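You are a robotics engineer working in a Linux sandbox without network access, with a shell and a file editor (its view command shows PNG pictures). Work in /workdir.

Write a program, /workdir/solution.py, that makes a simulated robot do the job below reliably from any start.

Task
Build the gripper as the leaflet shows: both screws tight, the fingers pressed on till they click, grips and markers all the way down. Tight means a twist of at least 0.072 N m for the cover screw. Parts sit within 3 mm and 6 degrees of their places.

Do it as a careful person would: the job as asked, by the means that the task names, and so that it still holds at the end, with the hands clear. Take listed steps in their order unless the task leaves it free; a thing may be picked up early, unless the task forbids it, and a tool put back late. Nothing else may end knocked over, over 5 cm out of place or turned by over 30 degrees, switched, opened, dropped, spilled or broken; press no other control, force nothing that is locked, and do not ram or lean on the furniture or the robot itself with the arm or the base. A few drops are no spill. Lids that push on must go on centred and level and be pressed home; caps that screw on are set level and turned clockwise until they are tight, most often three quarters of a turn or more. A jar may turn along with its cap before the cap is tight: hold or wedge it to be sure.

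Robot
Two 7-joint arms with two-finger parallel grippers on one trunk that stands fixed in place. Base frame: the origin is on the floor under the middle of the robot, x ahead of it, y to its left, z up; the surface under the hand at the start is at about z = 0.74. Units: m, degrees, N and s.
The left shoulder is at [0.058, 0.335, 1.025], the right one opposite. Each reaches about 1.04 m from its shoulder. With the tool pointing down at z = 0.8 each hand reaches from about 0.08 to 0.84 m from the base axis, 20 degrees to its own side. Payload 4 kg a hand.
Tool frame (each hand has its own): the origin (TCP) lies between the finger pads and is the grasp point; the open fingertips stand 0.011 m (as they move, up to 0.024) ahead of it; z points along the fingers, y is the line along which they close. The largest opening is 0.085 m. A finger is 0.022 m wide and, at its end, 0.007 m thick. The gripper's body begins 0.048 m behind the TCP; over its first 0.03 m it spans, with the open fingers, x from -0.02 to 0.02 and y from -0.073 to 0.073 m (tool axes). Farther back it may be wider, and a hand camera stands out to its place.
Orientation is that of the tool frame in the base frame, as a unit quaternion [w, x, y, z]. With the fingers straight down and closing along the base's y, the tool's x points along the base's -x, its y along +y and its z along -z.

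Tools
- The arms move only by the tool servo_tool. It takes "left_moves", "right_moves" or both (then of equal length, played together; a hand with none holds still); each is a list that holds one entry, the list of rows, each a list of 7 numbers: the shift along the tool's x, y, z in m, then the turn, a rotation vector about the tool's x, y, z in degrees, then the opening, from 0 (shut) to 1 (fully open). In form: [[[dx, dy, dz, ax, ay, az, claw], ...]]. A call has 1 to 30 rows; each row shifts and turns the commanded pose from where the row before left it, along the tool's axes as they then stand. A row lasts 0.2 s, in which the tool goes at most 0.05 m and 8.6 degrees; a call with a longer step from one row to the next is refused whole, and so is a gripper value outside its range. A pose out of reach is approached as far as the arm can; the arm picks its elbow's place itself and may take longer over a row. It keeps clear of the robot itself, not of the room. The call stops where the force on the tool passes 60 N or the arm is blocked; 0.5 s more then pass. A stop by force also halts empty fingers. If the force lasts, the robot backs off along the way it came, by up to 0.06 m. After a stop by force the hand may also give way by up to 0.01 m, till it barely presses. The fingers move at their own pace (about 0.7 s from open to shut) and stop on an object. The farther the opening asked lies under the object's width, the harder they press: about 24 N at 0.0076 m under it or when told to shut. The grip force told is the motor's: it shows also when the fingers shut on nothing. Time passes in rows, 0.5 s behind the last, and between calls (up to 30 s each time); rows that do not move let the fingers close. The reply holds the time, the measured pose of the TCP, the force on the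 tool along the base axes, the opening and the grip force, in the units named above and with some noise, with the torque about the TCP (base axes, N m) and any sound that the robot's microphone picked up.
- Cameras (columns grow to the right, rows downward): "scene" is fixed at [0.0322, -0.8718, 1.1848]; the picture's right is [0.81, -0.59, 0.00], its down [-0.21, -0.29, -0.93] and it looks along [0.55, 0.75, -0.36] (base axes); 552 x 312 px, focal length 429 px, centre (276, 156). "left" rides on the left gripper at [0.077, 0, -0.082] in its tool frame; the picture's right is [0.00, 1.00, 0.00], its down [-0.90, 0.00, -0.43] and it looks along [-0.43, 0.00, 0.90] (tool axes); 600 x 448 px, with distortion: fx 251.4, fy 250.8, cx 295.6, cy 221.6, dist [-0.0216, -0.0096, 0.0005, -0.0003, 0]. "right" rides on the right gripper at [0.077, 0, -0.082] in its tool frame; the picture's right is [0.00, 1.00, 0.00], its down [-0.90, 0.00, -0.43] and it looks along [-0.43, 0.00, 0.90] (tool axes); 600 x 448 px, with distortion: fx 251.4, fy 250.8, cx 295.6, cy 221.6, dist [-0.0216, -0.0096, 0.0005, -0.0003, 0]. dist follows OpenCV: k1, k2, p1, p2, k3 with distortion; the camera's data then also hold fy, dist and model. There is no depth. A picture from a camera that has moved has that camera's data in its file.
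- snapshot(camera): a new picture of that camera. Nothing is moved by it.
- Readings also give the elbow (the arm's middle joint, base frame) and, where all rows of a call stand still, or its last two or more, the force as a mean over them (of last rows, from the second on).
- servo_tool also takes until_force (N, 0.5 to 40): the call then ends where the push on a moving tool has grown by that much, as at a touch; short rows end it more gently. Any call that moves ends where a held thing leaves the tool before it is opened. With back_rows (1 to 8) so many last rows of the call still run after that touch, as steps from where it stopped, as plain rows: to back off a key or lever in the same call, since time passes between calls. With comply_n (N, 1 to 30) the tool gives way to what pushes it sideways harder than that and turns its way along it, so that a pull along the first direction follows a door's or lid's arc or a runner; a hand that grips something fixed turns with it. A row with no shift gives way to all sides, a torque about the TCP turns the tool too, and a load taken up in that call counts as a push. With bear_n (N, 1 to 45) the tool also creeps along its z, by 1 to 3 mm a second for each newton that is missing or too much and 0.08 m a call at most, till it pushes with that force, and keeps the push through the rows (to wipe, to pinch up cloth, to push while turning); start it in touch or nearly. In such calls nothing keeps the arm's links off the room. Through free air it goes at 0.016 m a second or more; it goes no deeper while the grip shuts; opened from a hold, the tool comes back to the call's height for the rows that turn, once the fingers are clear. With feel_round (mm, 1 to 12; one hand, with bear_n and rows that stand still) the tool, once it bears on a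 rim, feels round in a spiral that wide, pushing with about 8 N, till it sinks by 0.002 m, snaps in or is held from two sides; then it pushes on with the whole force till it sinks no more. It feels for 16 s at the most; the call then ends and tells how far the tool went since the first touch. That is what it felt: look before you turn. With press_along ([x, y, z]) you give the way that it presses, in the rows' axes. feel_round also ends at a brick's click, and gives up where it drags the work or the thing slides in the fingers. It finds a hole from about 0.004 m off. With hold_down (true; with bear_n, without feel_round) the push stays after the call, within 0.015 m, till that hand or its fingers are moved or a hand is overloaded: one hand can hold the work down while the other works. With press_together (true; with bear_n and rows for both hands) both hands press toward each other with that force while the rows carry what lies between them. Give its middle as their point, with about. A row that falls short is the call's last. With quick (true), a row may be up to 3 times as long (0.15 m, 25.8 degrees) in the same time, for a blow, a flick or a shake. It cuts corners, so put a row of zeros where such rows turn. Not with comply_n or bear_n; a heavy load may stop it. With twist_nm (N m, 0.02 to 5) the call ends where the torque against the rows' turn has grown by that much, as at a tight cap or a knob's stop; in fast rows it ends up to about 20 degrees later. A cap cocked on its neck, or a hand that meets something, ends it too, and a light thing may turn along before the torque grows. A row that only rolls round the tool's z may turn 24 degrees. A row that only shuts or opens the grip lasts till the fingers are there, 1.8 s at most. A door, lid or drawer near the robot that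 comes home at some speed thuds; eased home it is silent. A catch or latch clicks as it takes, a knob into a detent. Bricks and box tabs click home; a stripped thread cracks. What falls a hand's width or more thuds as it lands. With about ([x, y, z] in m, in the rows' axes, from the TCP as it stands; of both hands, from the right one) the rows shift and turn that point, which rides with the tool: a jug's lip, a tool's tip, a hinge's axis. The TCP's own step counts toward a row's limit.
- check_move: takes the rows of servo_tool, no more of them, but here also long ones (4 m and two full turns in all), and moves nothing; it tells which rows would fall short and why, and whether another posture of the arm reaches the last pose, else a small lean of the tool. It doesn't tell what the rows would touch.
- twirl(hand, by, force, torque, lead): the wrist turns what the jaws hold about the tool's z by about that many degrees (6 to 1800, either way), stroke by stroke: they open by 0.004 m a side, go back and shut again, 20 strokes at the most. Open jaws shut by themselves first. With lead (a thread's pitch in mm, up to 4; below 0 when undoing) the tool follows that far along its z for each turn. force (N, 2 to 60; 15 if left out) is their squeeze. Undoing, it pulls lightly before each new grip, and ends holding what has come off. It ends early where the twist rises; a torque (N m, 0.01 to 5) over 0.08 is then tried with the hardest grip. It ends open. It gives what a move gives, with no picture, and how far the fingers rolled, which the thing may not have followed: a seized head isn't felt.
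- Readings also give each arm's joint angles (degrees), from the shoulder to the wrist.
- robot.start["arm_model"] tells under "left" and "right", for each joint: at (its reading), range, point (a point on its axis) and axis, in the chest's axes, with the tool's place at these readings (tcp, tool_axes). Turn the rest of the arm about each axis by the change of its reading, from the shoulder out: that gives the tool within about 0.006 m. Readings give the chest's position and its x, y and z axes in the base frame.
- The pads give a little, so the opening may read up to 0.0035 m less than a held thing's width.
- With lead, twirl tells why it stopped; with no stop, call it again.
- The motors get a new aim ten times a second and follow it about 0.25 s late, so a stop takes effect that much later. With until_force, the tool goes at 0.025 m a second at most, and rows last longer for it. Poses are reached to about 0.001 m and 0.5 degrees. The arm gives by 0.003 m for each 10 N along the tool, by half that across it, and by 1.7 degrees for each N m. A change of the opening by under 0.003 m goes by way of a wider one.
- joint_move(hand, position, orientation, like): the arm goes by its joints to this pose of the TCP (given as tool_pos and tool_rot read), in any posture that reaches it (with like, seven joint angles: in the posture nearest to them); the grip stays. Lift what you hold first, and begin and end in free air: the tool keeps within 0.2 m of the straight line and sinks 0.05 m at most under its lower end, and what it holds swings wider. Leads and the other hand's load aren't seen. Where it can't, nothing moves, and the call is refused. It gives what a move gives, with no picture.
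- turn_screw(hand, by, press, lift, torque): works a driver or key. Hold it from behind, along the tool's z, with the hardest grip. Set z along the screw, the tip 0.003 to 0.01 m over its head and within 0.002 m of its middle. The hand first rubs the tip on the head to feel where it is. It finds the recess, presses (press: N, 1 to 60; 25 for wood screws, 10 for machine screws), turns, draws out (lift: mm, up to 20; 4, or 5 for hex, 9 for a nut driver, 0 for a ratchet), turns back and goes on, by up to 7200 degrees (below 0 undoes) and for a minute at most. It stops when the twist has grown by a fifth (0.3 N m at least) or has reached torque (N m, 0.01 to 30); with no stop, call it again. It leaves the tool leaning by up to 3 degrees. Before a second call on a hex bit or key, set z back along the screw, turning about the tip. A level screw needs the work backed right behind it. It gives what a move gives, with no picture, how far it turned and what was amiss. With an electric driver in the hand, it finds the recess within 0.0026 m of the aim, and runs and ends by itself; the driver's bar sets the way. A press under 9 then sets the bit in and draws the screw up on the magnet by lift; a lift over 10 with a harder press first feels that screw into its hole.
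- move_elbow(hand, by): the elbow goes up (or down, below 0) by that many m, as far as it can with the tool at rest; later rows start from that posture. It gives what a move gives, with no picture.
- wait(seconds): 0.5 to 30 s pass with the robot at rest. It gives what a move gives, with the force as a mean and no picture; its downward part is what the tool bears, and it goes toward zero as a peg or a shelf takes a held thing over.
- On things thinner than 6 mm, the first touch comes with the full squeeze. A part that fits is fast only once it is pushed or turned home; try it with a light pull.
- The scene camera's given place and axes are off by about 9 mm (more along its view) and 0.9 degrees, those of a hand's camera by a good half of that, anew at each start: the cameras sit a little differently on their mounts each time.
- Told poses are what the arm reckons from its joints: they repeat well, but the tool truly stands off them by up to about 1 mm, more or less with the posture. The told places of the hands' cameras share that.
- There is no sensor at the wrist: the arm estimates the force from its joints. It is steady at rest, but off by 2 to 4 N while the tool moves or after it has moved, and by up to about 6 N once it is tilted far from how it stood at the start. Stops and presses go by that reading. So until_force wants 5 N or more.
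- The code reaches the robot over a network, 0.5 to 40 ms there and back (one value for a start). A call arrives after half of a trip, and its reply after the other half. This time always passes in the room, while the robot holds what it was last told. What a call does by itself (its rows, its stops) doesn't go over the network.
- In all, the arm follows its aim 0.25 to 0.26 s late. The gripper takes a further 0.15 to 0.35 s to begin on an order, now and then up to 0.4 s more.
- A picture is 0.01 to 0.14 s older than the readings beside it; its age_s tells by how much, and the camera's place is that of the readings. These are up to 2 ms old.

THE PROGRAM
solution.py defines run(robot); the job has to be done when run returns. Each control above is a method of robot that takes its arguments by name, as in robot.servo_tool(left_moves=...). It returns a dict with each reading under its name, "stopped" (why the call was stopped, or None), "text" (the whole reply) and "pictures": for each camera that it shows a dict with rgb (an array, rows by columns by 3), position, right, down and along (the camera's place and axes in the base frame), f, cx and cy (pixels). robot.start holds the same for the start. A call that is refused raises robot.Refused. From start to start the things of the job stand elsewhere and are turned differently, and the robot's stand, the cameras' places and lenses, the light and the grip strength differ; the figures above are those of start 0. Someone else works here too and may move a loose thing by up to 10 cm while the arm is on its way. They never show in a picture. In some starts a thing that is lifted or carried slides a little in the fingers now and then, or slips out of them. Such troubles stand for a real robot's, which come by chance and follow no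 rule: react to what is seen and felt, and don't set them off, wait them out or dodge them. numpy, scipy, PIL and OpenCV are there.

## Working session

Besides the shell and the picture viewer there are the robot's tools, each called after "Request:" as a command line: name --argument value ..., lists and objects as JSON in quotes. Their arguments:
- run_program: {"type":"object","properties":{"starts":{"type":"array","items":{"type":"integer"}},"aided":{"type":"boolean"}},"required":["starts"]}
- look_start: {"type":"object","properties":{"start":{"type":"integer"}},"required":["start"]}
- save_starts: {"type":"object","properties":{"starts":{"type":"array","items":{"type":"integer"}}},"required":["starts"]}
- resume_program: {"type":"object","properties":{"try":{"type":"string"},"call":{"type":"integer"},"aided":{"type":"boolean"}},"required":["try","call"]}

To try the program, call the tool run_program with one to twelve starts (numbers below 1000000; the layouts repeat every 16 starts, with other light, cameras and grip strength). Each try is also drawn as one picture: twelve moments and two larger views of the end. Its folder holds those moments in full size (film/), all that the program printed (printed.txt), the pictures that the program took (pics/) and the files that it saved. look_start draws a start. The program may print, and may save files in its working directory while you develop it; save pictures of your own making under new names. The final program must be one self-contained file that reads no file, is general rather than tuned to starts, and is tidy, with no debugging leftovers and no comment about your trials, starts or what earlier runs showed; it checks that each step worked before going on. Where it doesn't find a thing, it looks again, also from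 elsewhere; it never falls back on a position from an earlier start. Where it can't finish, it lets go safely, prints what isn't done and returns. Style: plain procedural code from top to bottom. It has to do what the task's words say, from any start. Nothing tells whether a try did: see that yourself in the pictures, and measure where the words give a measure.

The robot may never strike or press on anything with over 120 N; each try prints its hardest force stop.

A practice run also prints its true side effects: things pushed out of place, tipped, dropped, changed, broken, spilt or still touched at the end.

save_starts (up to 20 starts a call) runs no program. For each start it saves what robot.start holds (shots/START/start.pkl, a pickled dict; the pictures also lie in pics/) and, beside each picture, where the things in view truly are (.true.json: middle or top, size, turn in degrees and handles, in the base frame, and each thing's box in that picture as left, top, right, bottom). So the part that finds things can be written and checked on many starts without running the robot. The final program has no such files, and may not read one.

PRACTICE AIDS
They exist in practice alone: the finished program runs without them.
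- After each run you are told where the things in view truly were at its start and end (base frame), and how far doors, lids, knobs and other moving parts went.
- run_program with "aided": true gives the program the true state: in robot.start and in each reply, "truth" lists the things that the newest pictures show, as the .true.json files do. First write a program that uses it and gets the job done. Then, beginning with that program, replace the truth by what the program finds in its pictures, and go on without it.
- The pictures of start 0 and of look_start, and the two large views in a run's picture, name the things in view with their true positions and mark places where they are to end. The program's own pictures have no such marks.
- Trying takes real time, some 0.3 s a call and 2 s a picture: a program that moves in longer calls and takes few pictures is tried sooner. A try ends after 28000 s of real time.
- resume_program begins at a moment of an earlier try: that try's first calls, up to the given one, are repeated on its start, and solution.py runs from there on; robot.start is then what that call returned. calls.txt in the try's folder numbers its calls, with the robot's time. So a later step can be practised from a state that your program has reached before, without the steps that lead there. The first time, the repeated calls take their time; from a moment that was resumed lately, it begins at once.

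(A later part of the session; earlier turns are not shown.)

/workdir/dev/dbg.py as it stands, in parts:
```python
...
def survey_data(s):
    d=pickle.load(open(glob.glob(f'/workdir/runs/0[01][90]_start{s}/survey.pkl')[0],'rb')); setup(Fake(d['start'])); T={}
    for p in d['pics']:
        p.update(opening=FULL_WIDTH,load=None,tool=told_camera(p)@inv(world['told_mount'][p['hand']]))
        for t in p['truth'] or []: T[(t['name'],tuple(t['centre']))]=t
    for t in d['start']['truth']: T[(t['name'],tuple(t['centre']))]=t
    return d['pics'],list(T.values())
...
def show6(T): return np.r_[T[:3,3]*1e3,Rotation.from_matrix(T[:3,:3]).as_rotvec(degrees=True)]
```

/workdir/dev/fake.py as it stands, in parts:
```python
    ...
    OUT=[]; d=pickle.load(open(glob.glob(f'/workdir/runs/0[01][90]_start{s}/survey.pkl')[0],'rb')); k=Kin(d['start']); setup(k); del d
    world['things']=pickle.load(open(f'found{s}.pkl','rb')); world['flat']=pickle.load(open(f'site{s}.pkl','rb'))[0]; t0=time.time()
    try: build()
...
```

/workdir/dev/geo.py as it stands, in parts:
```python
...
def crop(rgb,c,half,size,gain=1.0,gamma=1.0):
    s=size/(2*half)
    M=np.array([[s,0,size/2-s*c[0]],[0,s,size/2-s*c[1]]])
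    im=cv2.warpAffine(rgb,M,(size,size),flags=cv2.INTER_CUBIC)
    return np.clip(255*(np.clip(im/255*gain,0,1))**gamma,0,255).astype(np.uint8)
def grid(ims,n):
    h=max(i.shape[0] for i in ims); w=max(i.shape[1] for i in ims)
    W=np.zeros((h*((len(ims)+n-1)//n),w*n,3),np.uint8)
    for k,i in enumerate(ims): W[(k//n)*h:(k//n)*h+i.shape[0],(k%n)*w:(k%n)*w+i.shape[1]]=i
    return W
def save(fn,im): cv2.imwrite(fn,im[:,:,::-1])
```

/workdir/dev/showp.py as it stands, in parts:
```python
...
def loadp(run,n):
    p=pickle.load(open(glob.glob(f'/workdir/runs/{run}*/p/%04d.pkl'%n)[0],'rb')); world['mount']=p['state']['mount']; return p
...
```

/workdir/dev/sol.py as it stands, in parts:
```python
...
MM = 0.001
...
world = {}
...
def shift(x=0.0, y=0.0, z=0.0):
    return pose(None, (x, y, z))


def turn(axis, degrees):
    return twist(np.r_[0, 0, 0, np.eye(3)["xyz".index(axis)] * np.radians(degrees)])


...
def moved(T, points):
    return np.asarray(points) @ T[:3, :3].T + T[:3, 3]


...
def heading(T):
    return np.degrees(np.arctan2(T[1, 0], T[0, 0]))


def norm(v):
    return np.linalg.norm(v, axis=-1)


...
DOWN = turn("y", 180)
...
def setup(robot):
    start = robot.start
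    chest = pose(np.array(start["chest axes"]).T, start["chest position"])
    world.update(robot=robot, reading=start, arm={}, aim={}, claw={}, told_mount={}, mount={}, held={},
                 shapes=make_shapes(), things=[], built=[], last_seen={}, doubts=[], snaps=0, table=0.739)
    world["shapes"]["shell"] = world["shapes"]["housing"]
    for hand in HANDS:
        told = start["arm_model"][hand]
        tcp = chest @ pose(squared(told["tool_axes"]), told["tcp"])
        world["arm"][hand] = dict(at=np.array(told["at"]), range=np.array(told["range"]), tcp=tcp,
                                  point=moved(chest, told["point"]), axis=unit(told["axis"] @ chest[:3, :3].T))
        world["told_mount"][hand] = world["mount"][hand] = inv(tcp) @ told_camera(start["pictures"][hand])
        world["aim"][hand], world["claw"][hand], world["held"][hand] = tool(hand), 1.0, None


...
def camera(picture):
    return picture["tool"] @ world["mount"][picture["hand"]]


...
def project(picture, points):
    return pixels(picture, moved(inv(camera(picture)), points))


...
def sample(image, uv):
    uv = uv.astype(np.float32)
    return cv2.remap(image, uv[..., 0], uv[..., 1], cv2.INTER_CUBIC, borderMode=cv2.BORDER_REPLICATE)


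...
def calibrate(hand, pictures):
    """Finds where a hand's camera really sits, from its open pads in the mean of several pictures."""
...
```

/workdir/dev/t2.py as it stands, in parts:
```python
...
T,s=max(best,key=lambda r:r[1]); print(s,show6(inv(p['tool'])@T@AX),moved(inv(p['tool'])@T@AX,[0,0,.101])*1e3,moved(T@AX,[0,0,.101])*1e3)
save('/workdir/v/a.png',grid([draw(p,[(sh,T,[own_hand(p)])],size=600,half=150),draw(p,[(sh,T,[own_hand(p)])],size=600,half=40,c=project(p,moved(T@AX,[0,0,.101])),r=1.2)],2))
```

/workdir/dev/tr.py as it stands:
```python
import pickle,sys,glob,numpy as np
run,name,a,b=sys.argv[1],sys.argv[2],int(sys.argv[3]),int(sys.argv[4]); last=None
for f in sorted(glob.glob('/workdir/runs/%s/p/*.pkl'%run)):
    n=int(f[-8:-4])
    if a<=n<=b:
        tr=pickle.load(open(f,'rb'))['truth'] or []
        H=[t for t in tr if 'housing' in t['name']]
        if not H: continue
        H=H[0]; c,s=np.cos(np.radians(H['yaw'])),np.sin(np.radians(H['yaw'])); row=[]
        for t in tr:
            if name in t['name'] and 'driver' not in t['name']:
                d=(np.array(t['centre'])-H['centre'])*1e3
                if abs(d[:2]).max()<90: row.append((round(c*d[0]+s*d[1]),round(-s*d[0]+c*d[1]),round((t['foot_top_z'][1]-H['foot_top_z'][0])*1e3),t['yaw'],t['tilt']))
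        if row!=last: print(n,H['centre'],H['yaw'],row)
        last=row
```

```bash
cd /workdir; for r in 038 039 040; do echo == $r; cut -c1-330 runs/${r}_start1/log.txt | tail -32; done; tail -42 runs/040_start1/calls.txt | tr '\n' ';'
```

```text
== 038
314    > strokes: 2
314    > stopped: the twist at the wrist rose to the torque asked for
317 X 38.0
327 X pressed -0.22 -0.02 0.94 -0.06 -0.40 -0.05 [-0.  -5.  14.1] 0.0 0
329 X 15 0 [-0.9  0.3  0.1] [ 4.5 -1.9 13.2] 0.0 None 0 [([0.389, -0.021, 0.764], -92.0)]
331 X 15 1 [-5.2  1.5  0.7] [ 6.8 -1.6 14. ] 0.0 None 35.0 [([0.389, -0.021, 0.764], -92.0)]
333 X 15 2 [-10.    2.5   0.8] [ 7.7 -1.2 14.3] 0.0 None 33.0 [([0.389, -0.021, 0.764], -92.0)]
343 X pressed 0.02 1.28 2.54 -0.54 -0.05 0.16 [ 3.4 -7.2 19.6] 0.0 0
345 X 20 0 [-0.3  0.  -0. ] [10.  -5.5 19.4] 0.0 None 0 [([0.389, -0.021, 0.764], -92.0)]
347 X 20 1 [-1.1  0.   0.1] [15.  -6.5 19.2] 0.0 None 0 [([0.389, -0.021, 0.764], -92.0)]
349 X 20 2 [-6.1 -0.2  0.2] [13.3 -6.5 18. ] 0.0 None 26.0 [([0.389, -0.021, 0.764], -91.0)]
351 X 20 3 [-6.4 -0.1  0.2] [17.  -5.6 19.7] 0.0 None 26.0 [([0.389, -0.021, 0.764], -91.0)]
361 X pressed -0.39 0.98 2.49 -0.47 -0.33 -0.30 [ 2.  -8.5 22.4] 0.0 0
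363 X 25 0 [-0.2  0.1  0.1] [10.9 -6.8 23.9] 0.0 None 0 [([0.389, -0.021, 0.764], -92.0)]
365 X 25 1 [-0.6  0.2  0.1] [15.9 -6.8 23. ] 0.0 None 0 [([0.389, -0.021, 0.764], -91.0)]
367 X 25 2 [-1.3  0.1  0.2] [21.3 -7.3 25.4] 0.0 None 0 [([0.389, -0.021, 0.764], -91.0)]
369 X 25 3 [-9.1  0.1 -0. ] [15.4 -9.4 23.7] 0.0 None 26.0 [([0.39, -0.02, 0.764], -91.0)]
379 X pressed -0.90 0.92 2.61 -0.06 -0.41 -0.21 [ 3.1 -7.8 24.8] 0.0 0
381 X 30 0 [-0.2  0.1 -0. ] [ 9.9 -8.1 27.3] 0.0 None 0 [([0.389, -0.021, 0.764], -91.0)]
383 X 30 1 [-0.7  0.4 -0. ] [15.  -7.4 26.5] 0.0 None 0 [([0.389, -0.021, 0.764], -91.0)]
385 X 30 2 [-1.2  0.5  0.1] [22.  -8.6 28.1] 0.0 None 0 [([0.389, -0.021, 0.764], -91.0)]
387 X 30 3 [-4.9  0.3  0.1] [22.6 -7.7 24.9] 0.0 None 26.0 [([0.39, -0.02, 0.764], -91.0)]
397 X pressed -0.51 0.61 2.66 -0.05 -0.24 -0.07 [  3.  -10.3  33.8] 0.0 0
399 X 35 0 [-0.2  0.1 -0. ] [ 9.1 -8.6 34.3] 0.0 None 0 [([0.389, -0.021, 0.764], -91.0)]
401 X 35 1 [-0.5  0.1 -0. ] [15.5 -7.3 32.8] 0.0 None 0 [([0.389, -0.021, 0.764], -91.0)]
403 X 35 2 [-1.1  0.1  0.1] [22.6 -9.  35.8] 0.0 None 0 [([0.39, -0.021, 0.764], -91.0)]
405 X 35 3 [-1.9  0.1  0.1] [25.8 -7.6 33.3] 0.0 None 0 [([0.39, -0.02, 0.764], -91.0)]
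415 X pressed 0.36 -0.27 2.51 0.35 -0.28 0.43 [  4.9 -10.6  37.6] 0.0 0
417 X 40 0 [-0.2  0.2  0. ] [ 11.4 -10.6  39.4] 0.0 None 0 [([0.389, -0.021, 0.764], -91.0)]
419 X 40 1 [-0.7  0.5 -0.2] [17.6 -9.2 39.1] 0.0 None 0 [([0.39, -0.021, 0.764], -91.0)]
421 X 40 2 [-1.3  0.4 -0.3] [22.8 -9.7 38.2] 0.0 None 0 [([0.39, -0.021, 0.764], -91.0)]
423 X 40 3 [-2.8  0.  -0.1] [ 27.  -10.9  38.6] 0.0 None 0 [([0.39, -0.02, 0.764], -91.0)]
== 039
314    > fingers rolled: 100.0
314    > strokes: 4
314    > stopped: the twist at the wrist rose to the torque asked for
317 X (3.0, [0.387, -0.081, 0.793], 0)
329 X pressed -0.58 0.34 0.48 -0.13 0.16 -0.18 [-0.7 -3.9  7.7] 0.0 None
333 X 10 0 [-2.   0.7 -0. ] [ 4.  -2.1  7.2] 0.0 None None [([0.389, -0.021, 0.764], -92.0)]
337 X 10 1 [-5.7  1.6 -0.2] [ 5.4 -1.4  8.5] 0.0 None None [([0.389, -0.021, 0.764], -92.0)]
339 X 10 2 [-9.5  1.8 -0.2] [ 5.1 -0.5  8.5] 0.0 None (3.0, [0.387, -0.081, 0.793], 0) [([0.389, -0.021, 0.764], -92.0)]
351 X pressed 0.51 -0.12 0.96 0.10 -0.07 -0.00 [ 1.4 -3.8 13.6] 0.0 None
355 X 15 0 [-1.2  0.4  0.1] [ 5.  -3.1 13.8] 0.0 None None [([0.389, -0.021, 0.764], -92.0)]
359 X 15 1 [-5.3  1.5  0.1] [ 7.9 -1.6 14.1] 0.0 None None [([0.389, -0.021, 0.764], -92.0)]
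361 X 15 2 [-8.8  1.8  0.2] [ 8.3 -0.6 13.4] 0.0 None (3.0, [0.387, -0.081, 0.792], 0) [([0.389, -0.021, 0.764], -92.0)]
373 X pressed -0.07 0.57 0.74 -0.06 -0.40 -0.05 [ 3.3 -6.7 17.4] 0.0 None
377 X 20 0 [-0.4  0.2  0.1] [ 8.2 -5.  16.7] 0.0 None None [([0.389, -0.021, 0.764], -92.0)]
381 X 20 1 [-2.9  1.5 -0.4] [10.3 -3.4 15.9] 0.0 None None [([0.389, -0.021, 0.764], -92.0)]
385 X 20 2 [-7.   2.3 -0.3] [11.5 -4.9 19.4] 0.0 None None [([0.389, -0.021, 0.764], -92.0)]
387 X 20 3 [-10.6   2.4  -0.2] [ 9.7 -4.  20. ] 0.0 None (1.0, [0.388, -0.081, 0.792], 0) [([0.389, -0.021, 0.764], -91.0)]
399 X pressed -1.20 -0.22 1.19 0.18 -0.49 -0.13 [ 3.  -7.8 23.9] 0.0 None
403 X 25 0 [-0.3  0.3  0. ] [ 8.5 -7.7 22.7] 0.0 None None [([0.389, -0.021, 0.764], -92.0)]
407 X 25 1 [-1.2  0.7 -0. ] [12.9 -6.4 22.5] 0.0 None None [([0.389, -0.021, 0.764], -91.0)]
411 X 25 2 [-5.8  1.1 -0. ] [12.8 -6.4 22.4] 0.0 None None [([0.389, -0.021, 0.764], -91.0)]
413 X 25 3 [-9.   1.3 -0. ] [12.8 -6.5 22.7] 0.0 None (-1.0, [0.388, -0.081, 0.792], 0) [([0.389, -0.021, 0.764], -91.0)]
425 X pressed -0.72 -0.69 1.48 -0.05 -0.05 0.24 [ 3.8 -6.8 26.3] 0.0 None
429 X 30 0 [-0.3  0.3  0. ] [ 9.3 -7.7 27.4] 0.0 None None [([0.389, -0.021, 0.764], -91.0)]
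433 X 30 1 [-0.8  0.3  0.1] [15.6 -7.1 27.9] 0.0 None None [([0.389, -0.021, 0.764], -91.0)]
437 X 30 2 [-4.4  0.9  0.1] [16.8 -7.  28.3] 0.0 None None [([0.389, -0.021, 0.764], -91.0)]
441 X 30 3 [-8.2  1.  -0. ] [15.6 -5.6 27. ] 0.0 None None [([0.389, -0.021, 0.764], -91.0)]
452 X pressed 0.28 -0.73 1.48 -0.39 -0.40 -0.13 [ 4.2 -8.9 32.7] 0.0 None
456 X 35 0 [-0.4  0.2  0.1] [ 8.5 -9.1 33.1] 0.0 None None [([0.389, -0.022, 0.764], -92.0)]
460 X 35 1 [-0.7  0.3  0.1] [14.5 -7.3 33.4] 0.0 None None [([0.389, -0.022, 0.764], -92.0)]
464 X 35 2 [-4.9  0.5  0.1] [17.2 -8.1 34.2] 0.0 None None [([0.389, -0.022, 0.764], -92.0)]
468 X 35 3 [-8.3  1.1 -0.2] [17.  -9.4 35.6] 0.0 None None [([0.389, -0.022, 0.764], -91.0)]
== 040
314    > right hand out of reach, approached as far as the arm can: row 1
318    > left hand out of reach, approached as far as the arm can: row 1
323 X w 0.0329
326 X 600.08 -80.39 1001.13 69.47 69.56 -69.34 [{'name': 'cross screwdriver', 'centre': [0.6, -0.081, 1.001], 'size': [0.204, 0.034, 0.031], 'yaw': -90.0, 'tilt': 1, 'foot_top_z': [0.985, 1.018], 'handles': [[0.6, -0.024, 1.001]]}]
326 X (0.425, 90)
337 X w 0.0305
341    > right hand out of reach, approached as far as the arm can: row 1
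344 ========= over t 661.0 cpu 2 MB 109
345 X {'name': 'cross screwdriver', 'centre': [0.387, -0.082, 0.945], 'size': [0.204, 0.034, 0.031], 'yaw': -75.0, 'tilt': 89, 'foot_top_z': [0.843, 1.047], 'handles': [[0.387, -0.08, 1.001]]} 386.70 -80.70 1027.40 -0.36 0.54 179.88 [ 0.38738935 -0.08311072  0.84300679] 0.03
354    > turned: 0.0
354    > stopped: the bit has slid off the head
355 X 0.09 [('cover s', [0.391, 0.039, 0.797], -15.0), ('cover s', [0.387, -0.081, 0.793], 116.0), ('cross s', [0.384, -0.062, 0.899], 87.0)] [([0.389, -0.021, 0.764], -92.0)] 383.80 -68.20 981.50 3.44 0.23 -9.07 697.1
358 X {'name': 'cross screwdriver', 'centre': [0.383, -0.067, 0.919], 'size': [0.204, 0.034, 0.031], 'yaw': 78.0, 'tilt': 88, 'foot_top_z': [0.816, 1.021], 'handles': [[0.383, -0.069, 0.975]]} 383.40 -69.10 1001.20 0.23 -0.11 -9.06 [ 0.38286968 -0.06550214  0.81701108] 0.0295
367    > turned: 0.0
367    > stopped: the bit has slid off the head
368 X 0.12 [('cover s', [0.391, 0.039, 0.797], -15.0), ('cover s', [0.387, -0.081, 0.793], 116.0), ('cross s', [0.397, -0.097, 0.874], -15.0)] [([0.389, -0.021, 0.764], -92.0)] 387.70 -94.50 959.60 3.04 -2.91 -104.59 728.7
```

```bash
cd /workdir/dev; ls ../runs/040_start1/p; cat showp.py; python - <<'E'
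from showp import *
ims=[]
for f in sorted(glob.glob('/workdir/runs/040_start1/p/*.pkl'))[:9]:
    p=pickle.load(open(f,'rb')); im=np.ascontiguousarray(p['rgb'][::-1,::-1]); cv2.putText(im,f[-8:-4],(5,20),0,.7,(255,0,0),2); ims.append(im)
save('/workdir/v/a.png',grid(ims,3))
E
```

```text
0320.pkl
0326.pkl
0328.pkl
0336.pkl
0342.pkl
0344.pkl
0345.pkl
0353.pkl
0355.pkl
0358.pkl
0366.pkl
0368.pkl
from dbg import *
world['shapes']=make_shapes()
def loadp(run,n):
    p=pickle.load(open(glob.glob(f'/workdir/runs/{run}*/p/%04d.pkl'%n)[0],'rb')); world['mount']=p['state']['mount']; return p
if __name__=='__main__':
    ims=[]
    for n in sys.argv[3:]:
        p=loadp(sys.argv[2],int(n)); ims.append(np.ascontiguousarray((255*(p['rgb']/255)**.75).astype(np.uint8)[::-1,::-1]))
    save('/workdir/v/%s.png'%sys.argv[1],grid(ims,2 if len(ims)<5 else 3))
```

View /workdir/v/a.png

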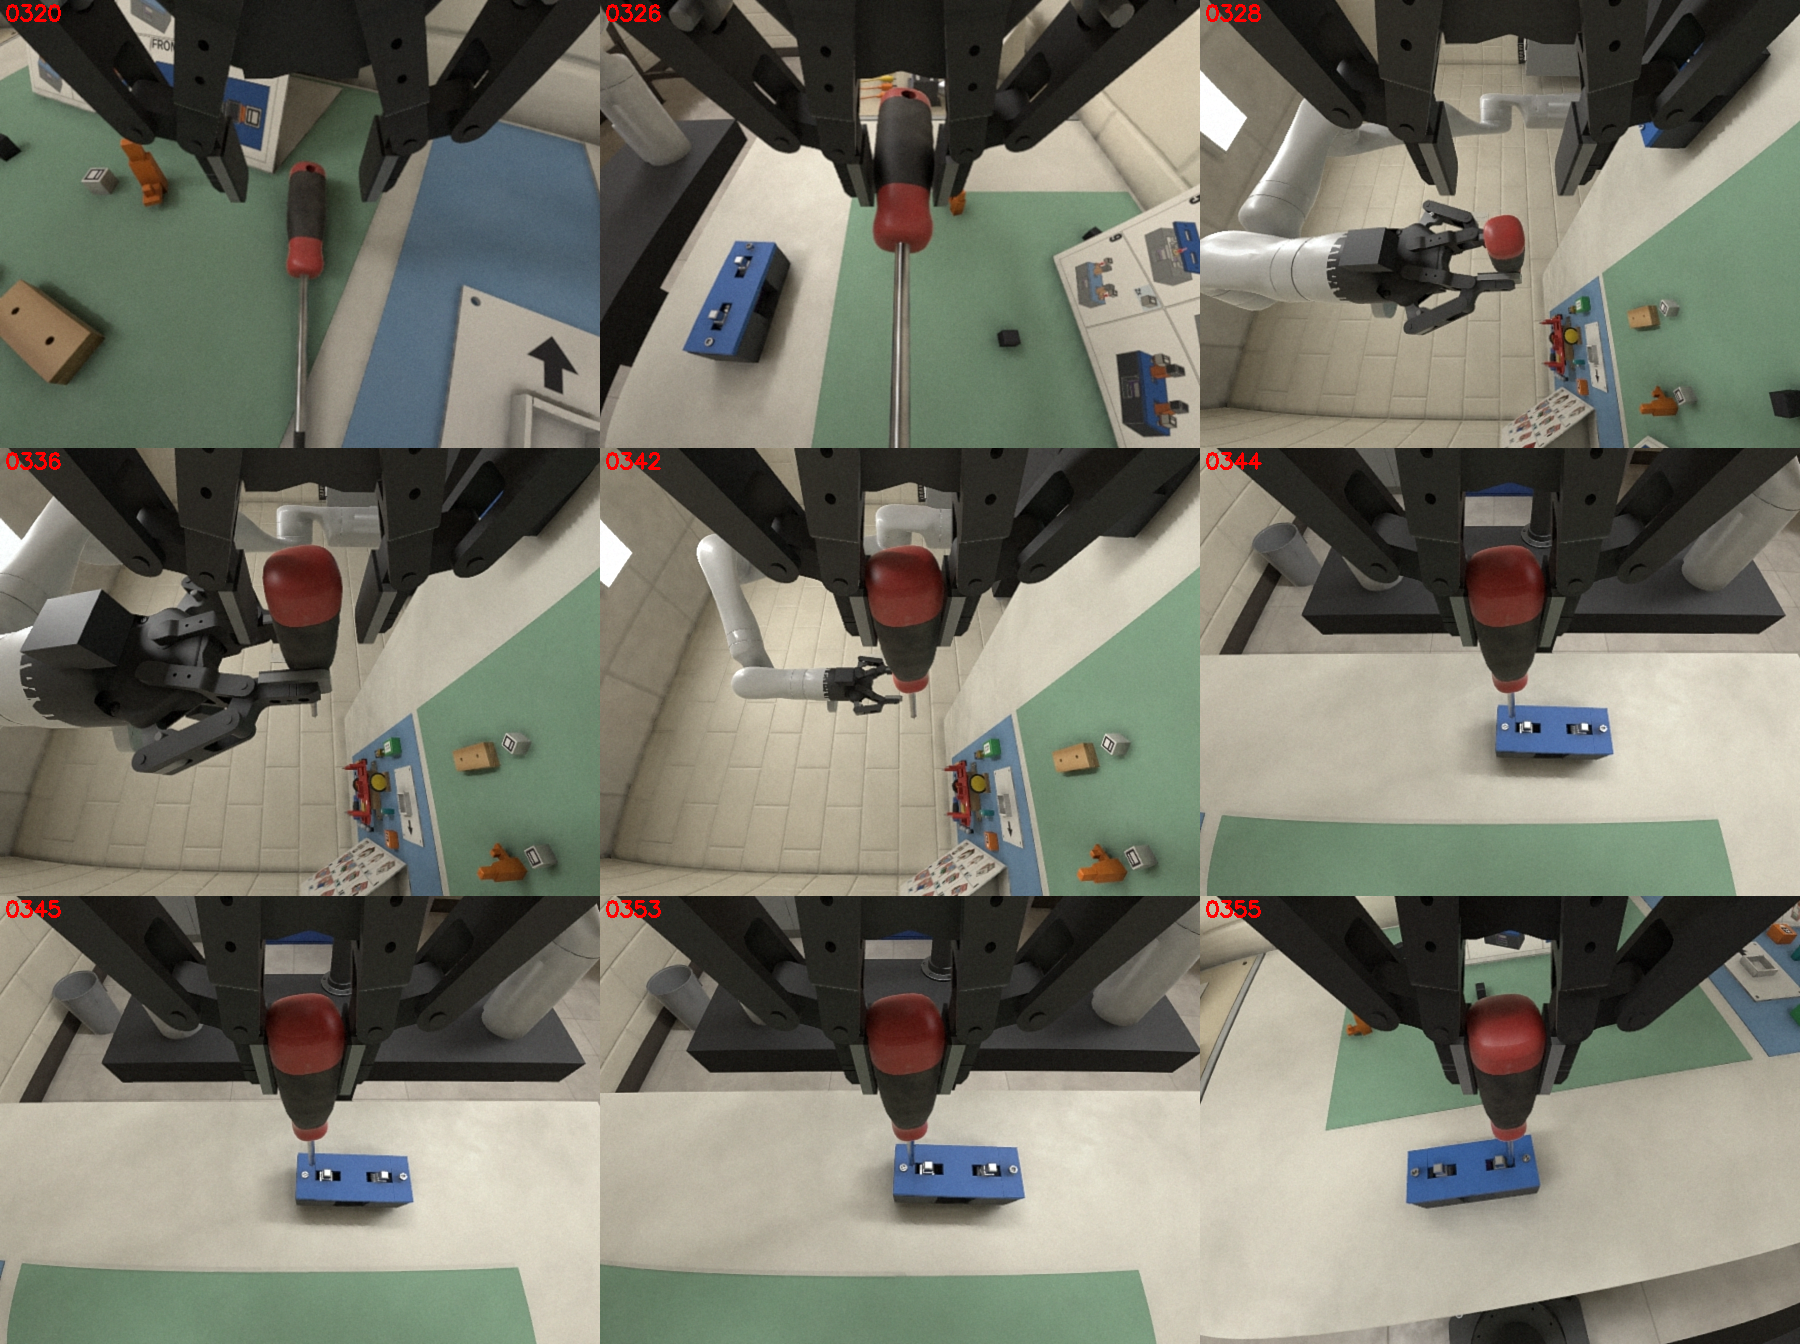

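```bash
cd /workdir/dev; python - <<'E'
from showp import *
ims=[]
for n in (345,353,358,366):
    p=loadp('040',n); c=project(p,moved(p['tool'],[0,0,.185])); im=crop(p['rgb'],c,35,450,gamma=.8)
    for q,col in ((moved(p['tool'],[0,0,.185]),(255,0,0)),([.3872,-.081,.803],(0,255,0))):
        u=(project(p,np.array(q))-c)*450/70+225; cv2.circle(im,(int(u[0]),int(u[1])),3,col,-1)
    ims.append(np.ascontiguousarray(im[::-1,::-1])); print(n,show6(p['tool']@DOWN),[t for t in p['truth'] if 'driver' in t['name']])
p=loadp('040',320); ims+=[np.ascontiguousarray(crop(p['rgb'],np.array([296,v]),75,450,gamma=.7)[::-1,::-1]) for v in (225,75)]
p=loadp('040',326); ims+=[np.ascontiguousarray(crop(p['rgb'],np.array([296,v]),110,450,gamma=.7)[::-1,::-1]) for v in (270,110)]
save('/workdir/v/a.png',grid(ims,4))
E
```

```text
345 [ 387.96  -79.76 1027.56   -0.31    0.39  179.95] [{'name': 'cross screwdriver', 'centre': [0.387, -0.082, 0.945], 'size': [0.204, 0.034, 0.031], 'yaw': -75.0, 'tilt': 89, 'foot_top_z': [0.843, 1.047], 'handles': [[0.387, -0.08, 1.001]]}]
353 [387.61 -78.36 991.8   -0.26   0.32 179.93] [{'name': 'cross screwdriver', 'centre': [0.387, -0.08, 0.91], 'size': [0.204, 0.034, 0.031], 'yaw': -78.0, 'tilt': 89, 'foot_top_z': [0.807, 1.012], 'handles': [[0.387, -0.079, 0.966]]}]
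358 [ 382.9   -69.15 1001.48    0.19   -0.06   -9.05] [{'name': 'cross screwdriver', 'centre': [0.383, -0.067, 0.919], 'size': [0.204, 0.034, 0.031], 'yaw': 78.0, 'tilt': 88, 'foot_top_z': [0.816, 1.021], 'handles': [[0.383, -0.069, 0.975]]}]
366 [387.92 -84.54 991.9    0.21  -0.08  -9.06] [{'name': 'cross screwdriver', 'centre': [0.388, -0.082, 0.909], 'size': [0.204, 0.034, 0.031], 'yaw': 79.0, 'tilt': 88, 'foot_top_z': [0.807, 1.012], 'handles': [[0.388, -0.085, 0.966]]}]
```

View /workdir/v/a.png

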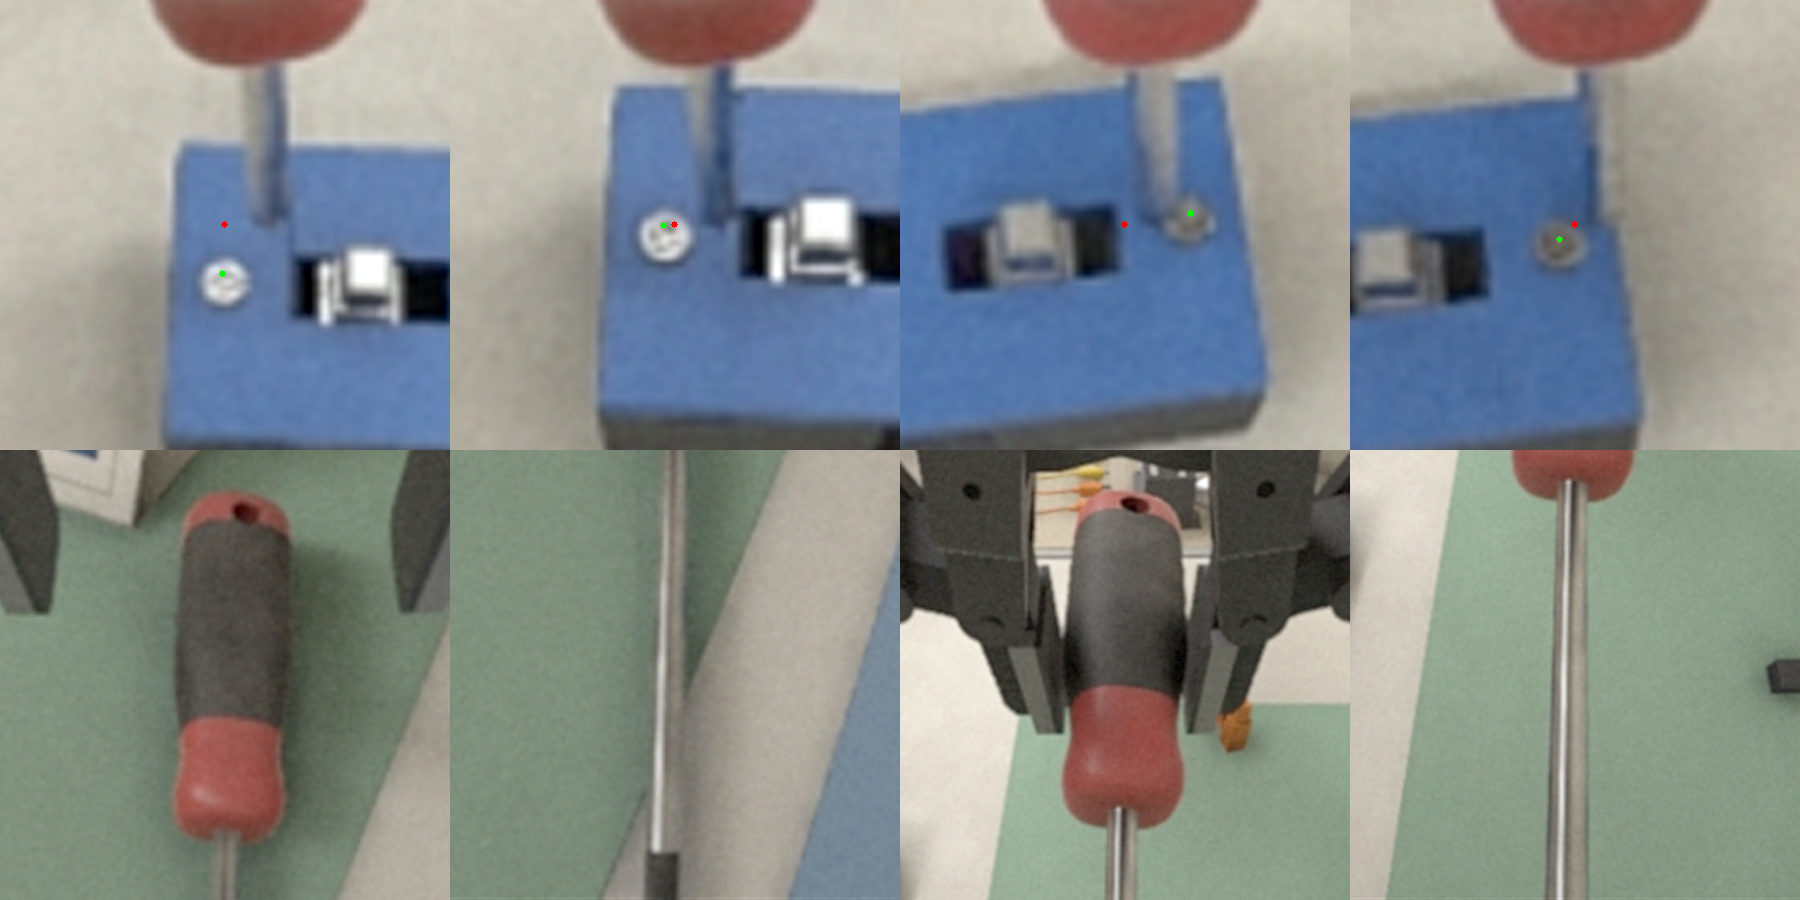

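```bash
cd /workdir/dev; python tr.py 041_start0 screw 290 320; python - <<'E'
from showp import *
# ortho view of the lying driver on the plane of its axis
rows=[]
def ortho(p,t,z):
    T=shift(*t['centre'][:2],z)@turn('z',t['yaw'])
    g=np.stack(np.meshgrid(np.arange(-115,115,.15),np.arange(-22,22,.15),[0]),-1)[:,:,0]*MM
    im=sample(p['rgb'].astype(np.float32),project(p,moved(T,g))); im=(255*(im.clip(0,255)/255)**.7).astype(np.uint8)
    for x in range(-110,111,10): cv2.line(im,(int((x+115)/.15),0),(int((x+115)/.15),12),(255,255,0),1); cv2.putText(im,str(x),(int((x+115)/.15)-12,26),0,.4,(255,255,0),1)
    for y in range(-20,21,5): cv2.line(im,(0,int((y+22)/.15)),(14,int((y+22)/.15)),(255,255,0),1)
    return im
p=loadp('040',320); t=[t for t in p['truth'] if 'driver' in t['name']][0]; print(t); rows.append(ortho(p,t,.7545))
for s in (2,7,12):
    pics,T=survey_data(s); world['mount']['right']=world['told_mount']['right']; calibrate('right',[q for q in pics if q['hand']=='right'])
    t=[t for t in T if 'driver' in t['name']][0]; print(t)
    q=min(pics,key=lambda q:norm((camera(q)[:3,3]-t['centre']+[.02,0,0])[:2])); rows.append(ortho(q,t,t['centre'][2]-.0005))
save('/workdir/v/a.png',np.concatenate(rows))
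for s in range(16):
    pics,T=survey_data(s); t=[t for t in T if 'driver' in t['name']]; f=[x for x in pickle.load(open(f'found{s}.pkl','rb')) if x['kind']=='screwdriver']
    print(s,[(x['centre'],x['yaw'],x['size']) for x in t],[(np.round(x['pose'][:2,3]*1e3),round(heading(x['pose'])),round(x['rating'],2)) for x in f])
E
```

```text
292 [0.33, -0.03, 0.764] 90.0 [(-58, 1, 91, -81.0, 1), (60, 0, 73, 31.0, 12)]
301 [0.33, -0.03, 0.764] 90.0 [(-53, 1, 73, -73.0, 0), (67, -2, 74, 23.0, 19)]
312 [0.329, -0.03, 0.764] 89.0 [(-53, 1, 73, -73.0, 0), (68, -1, 74, 19.0, 20)]
{'name': 'cross screwdriver', 'centre': [0.738, -0.442, 0.755], 'size': [0.204, 0.034, 0.031], 'yaw': -156.0, 'tilt': 0, 'foot_top_z': [0.74, 0.771], 'handles': [[0.789, -0.419, 0.755]]}
{'name': 'cross screwdriver', 'centre': [0.629, -0.376, 0.755], 'size': [0.204, 0.034, 0.031], 'yaw': 178.0, 'tilt': 0, 'foot_top_z': [0.74, 0.771], 'handles': [[0.685, -0.377, 0.755]]}
{'name': 'cross screwdriver', 'centre': [0.608, -0.507, 0.755], 'size': [0.204, 0.034, 0.031], 'yaw': 175.0, 'tilt': 0, 'foot_top_z': [0.74, 0.771], 'handles': [[0.664, -0.512, 0.755]]}
{'name': 'cross screwdriver', 'centre': [0.627, -0.417, 0.755], 'size': [0.204, 0.034, 0.031], 'yaw': -156.0, 'tilt': 0, 'foot_top_z': [0.74, 0.771], 'handles': [[0.679, -0.394, 0.755]]}
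0 [([0.641, -0.448, 0.755], 177.0, [0.204, 0.034, 0.031])] [(array([ 637., -448.]), 178, np.float64(0.51))]
1 [([0.738, -0.442, 0.755], -156.0, [0.204, 0.034, 0.031])] [(array([ 731., -445.]), -154, np.float64(0.45))]
2 [([0.629, -0.376, 0.755], 178.0, [0.204, 0.034, 0.031])] [(array([ 628., -376.]), 177, np.float64(0.46))]
3 [([0.666, -0.396, 0.755], 163.0, [0.204, 0.034, 0.031])] [(array([ 661., -395.]), 163, np.float64(0.51))]
4 [([0.709, -0.275, 0.755], 170.0, [0.204, 0.034, 0.031])] [(array([ 701., -275.]), 170, np.float64(0.45))]
5 [([0.718, -0.434, 0.755], 166.0, [0.204, 0.034, 0.031])] [(array([ 713., -432.]), 166, np.float64(0.53))]
6 [([0.668, -0.429, 0.755], -167.0, [0.204, 0.034, 0.031])] [(array([ 661., -431.]), -167, np.float64(0.39))]
7 [([0.608, -0.507, 0.755], 175.0, [0.204, 0.034, 0.031])] [(array([ 601., -506.]), 175, np.float64(0.5))]
8 [([0.67, -0.406, 0.755], 163.0, [0.204, 0.034, 0.031])] [(array([ 662., -404.]), 163, np.float64(0.56))]
9 [([0.696, -0.343, 0.755], 175.0, [0.204, 0.034, 0.031])] [(array([ 690., -342.]), 175, np.float64(0.52))]
10 [([0.74, -0.365, 0.755], 167.0, [0.204, 0.034, 0.031])] [(array([ 738., -365.]), 167, np.float64(0.49))]
11 [([0.732, -0.471, 0.755], -169.0, [0.204, 0.034, 0.031])] [(array([ 726., -474.]), -170, np.float64(0.51))]
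12 [([0.627, -0.417, 0.755], -156.0, [0.204, 0.034, 0.031])] [(array([ 621., -418.]), -155, np.float64(0.5))]
13 [([0.658, -0.301, 0.755], 174.0, [0.204, 0.034, 0.031])] [(array([ 650., -299.]), 173, np.float64(0.49))]
14 [([0.732, -0.361, 0.755], 170.0, [0.204, 0.034, 0.031])] [(array([ 727., -359.]), 170, np.float64(0.57))]
15 [([0.785, -0.42, 0.755], 170.0, [0.204, 0.034, 0.031])] [(array([ 783., -420.]), 169, np.float64(0.46))]
```

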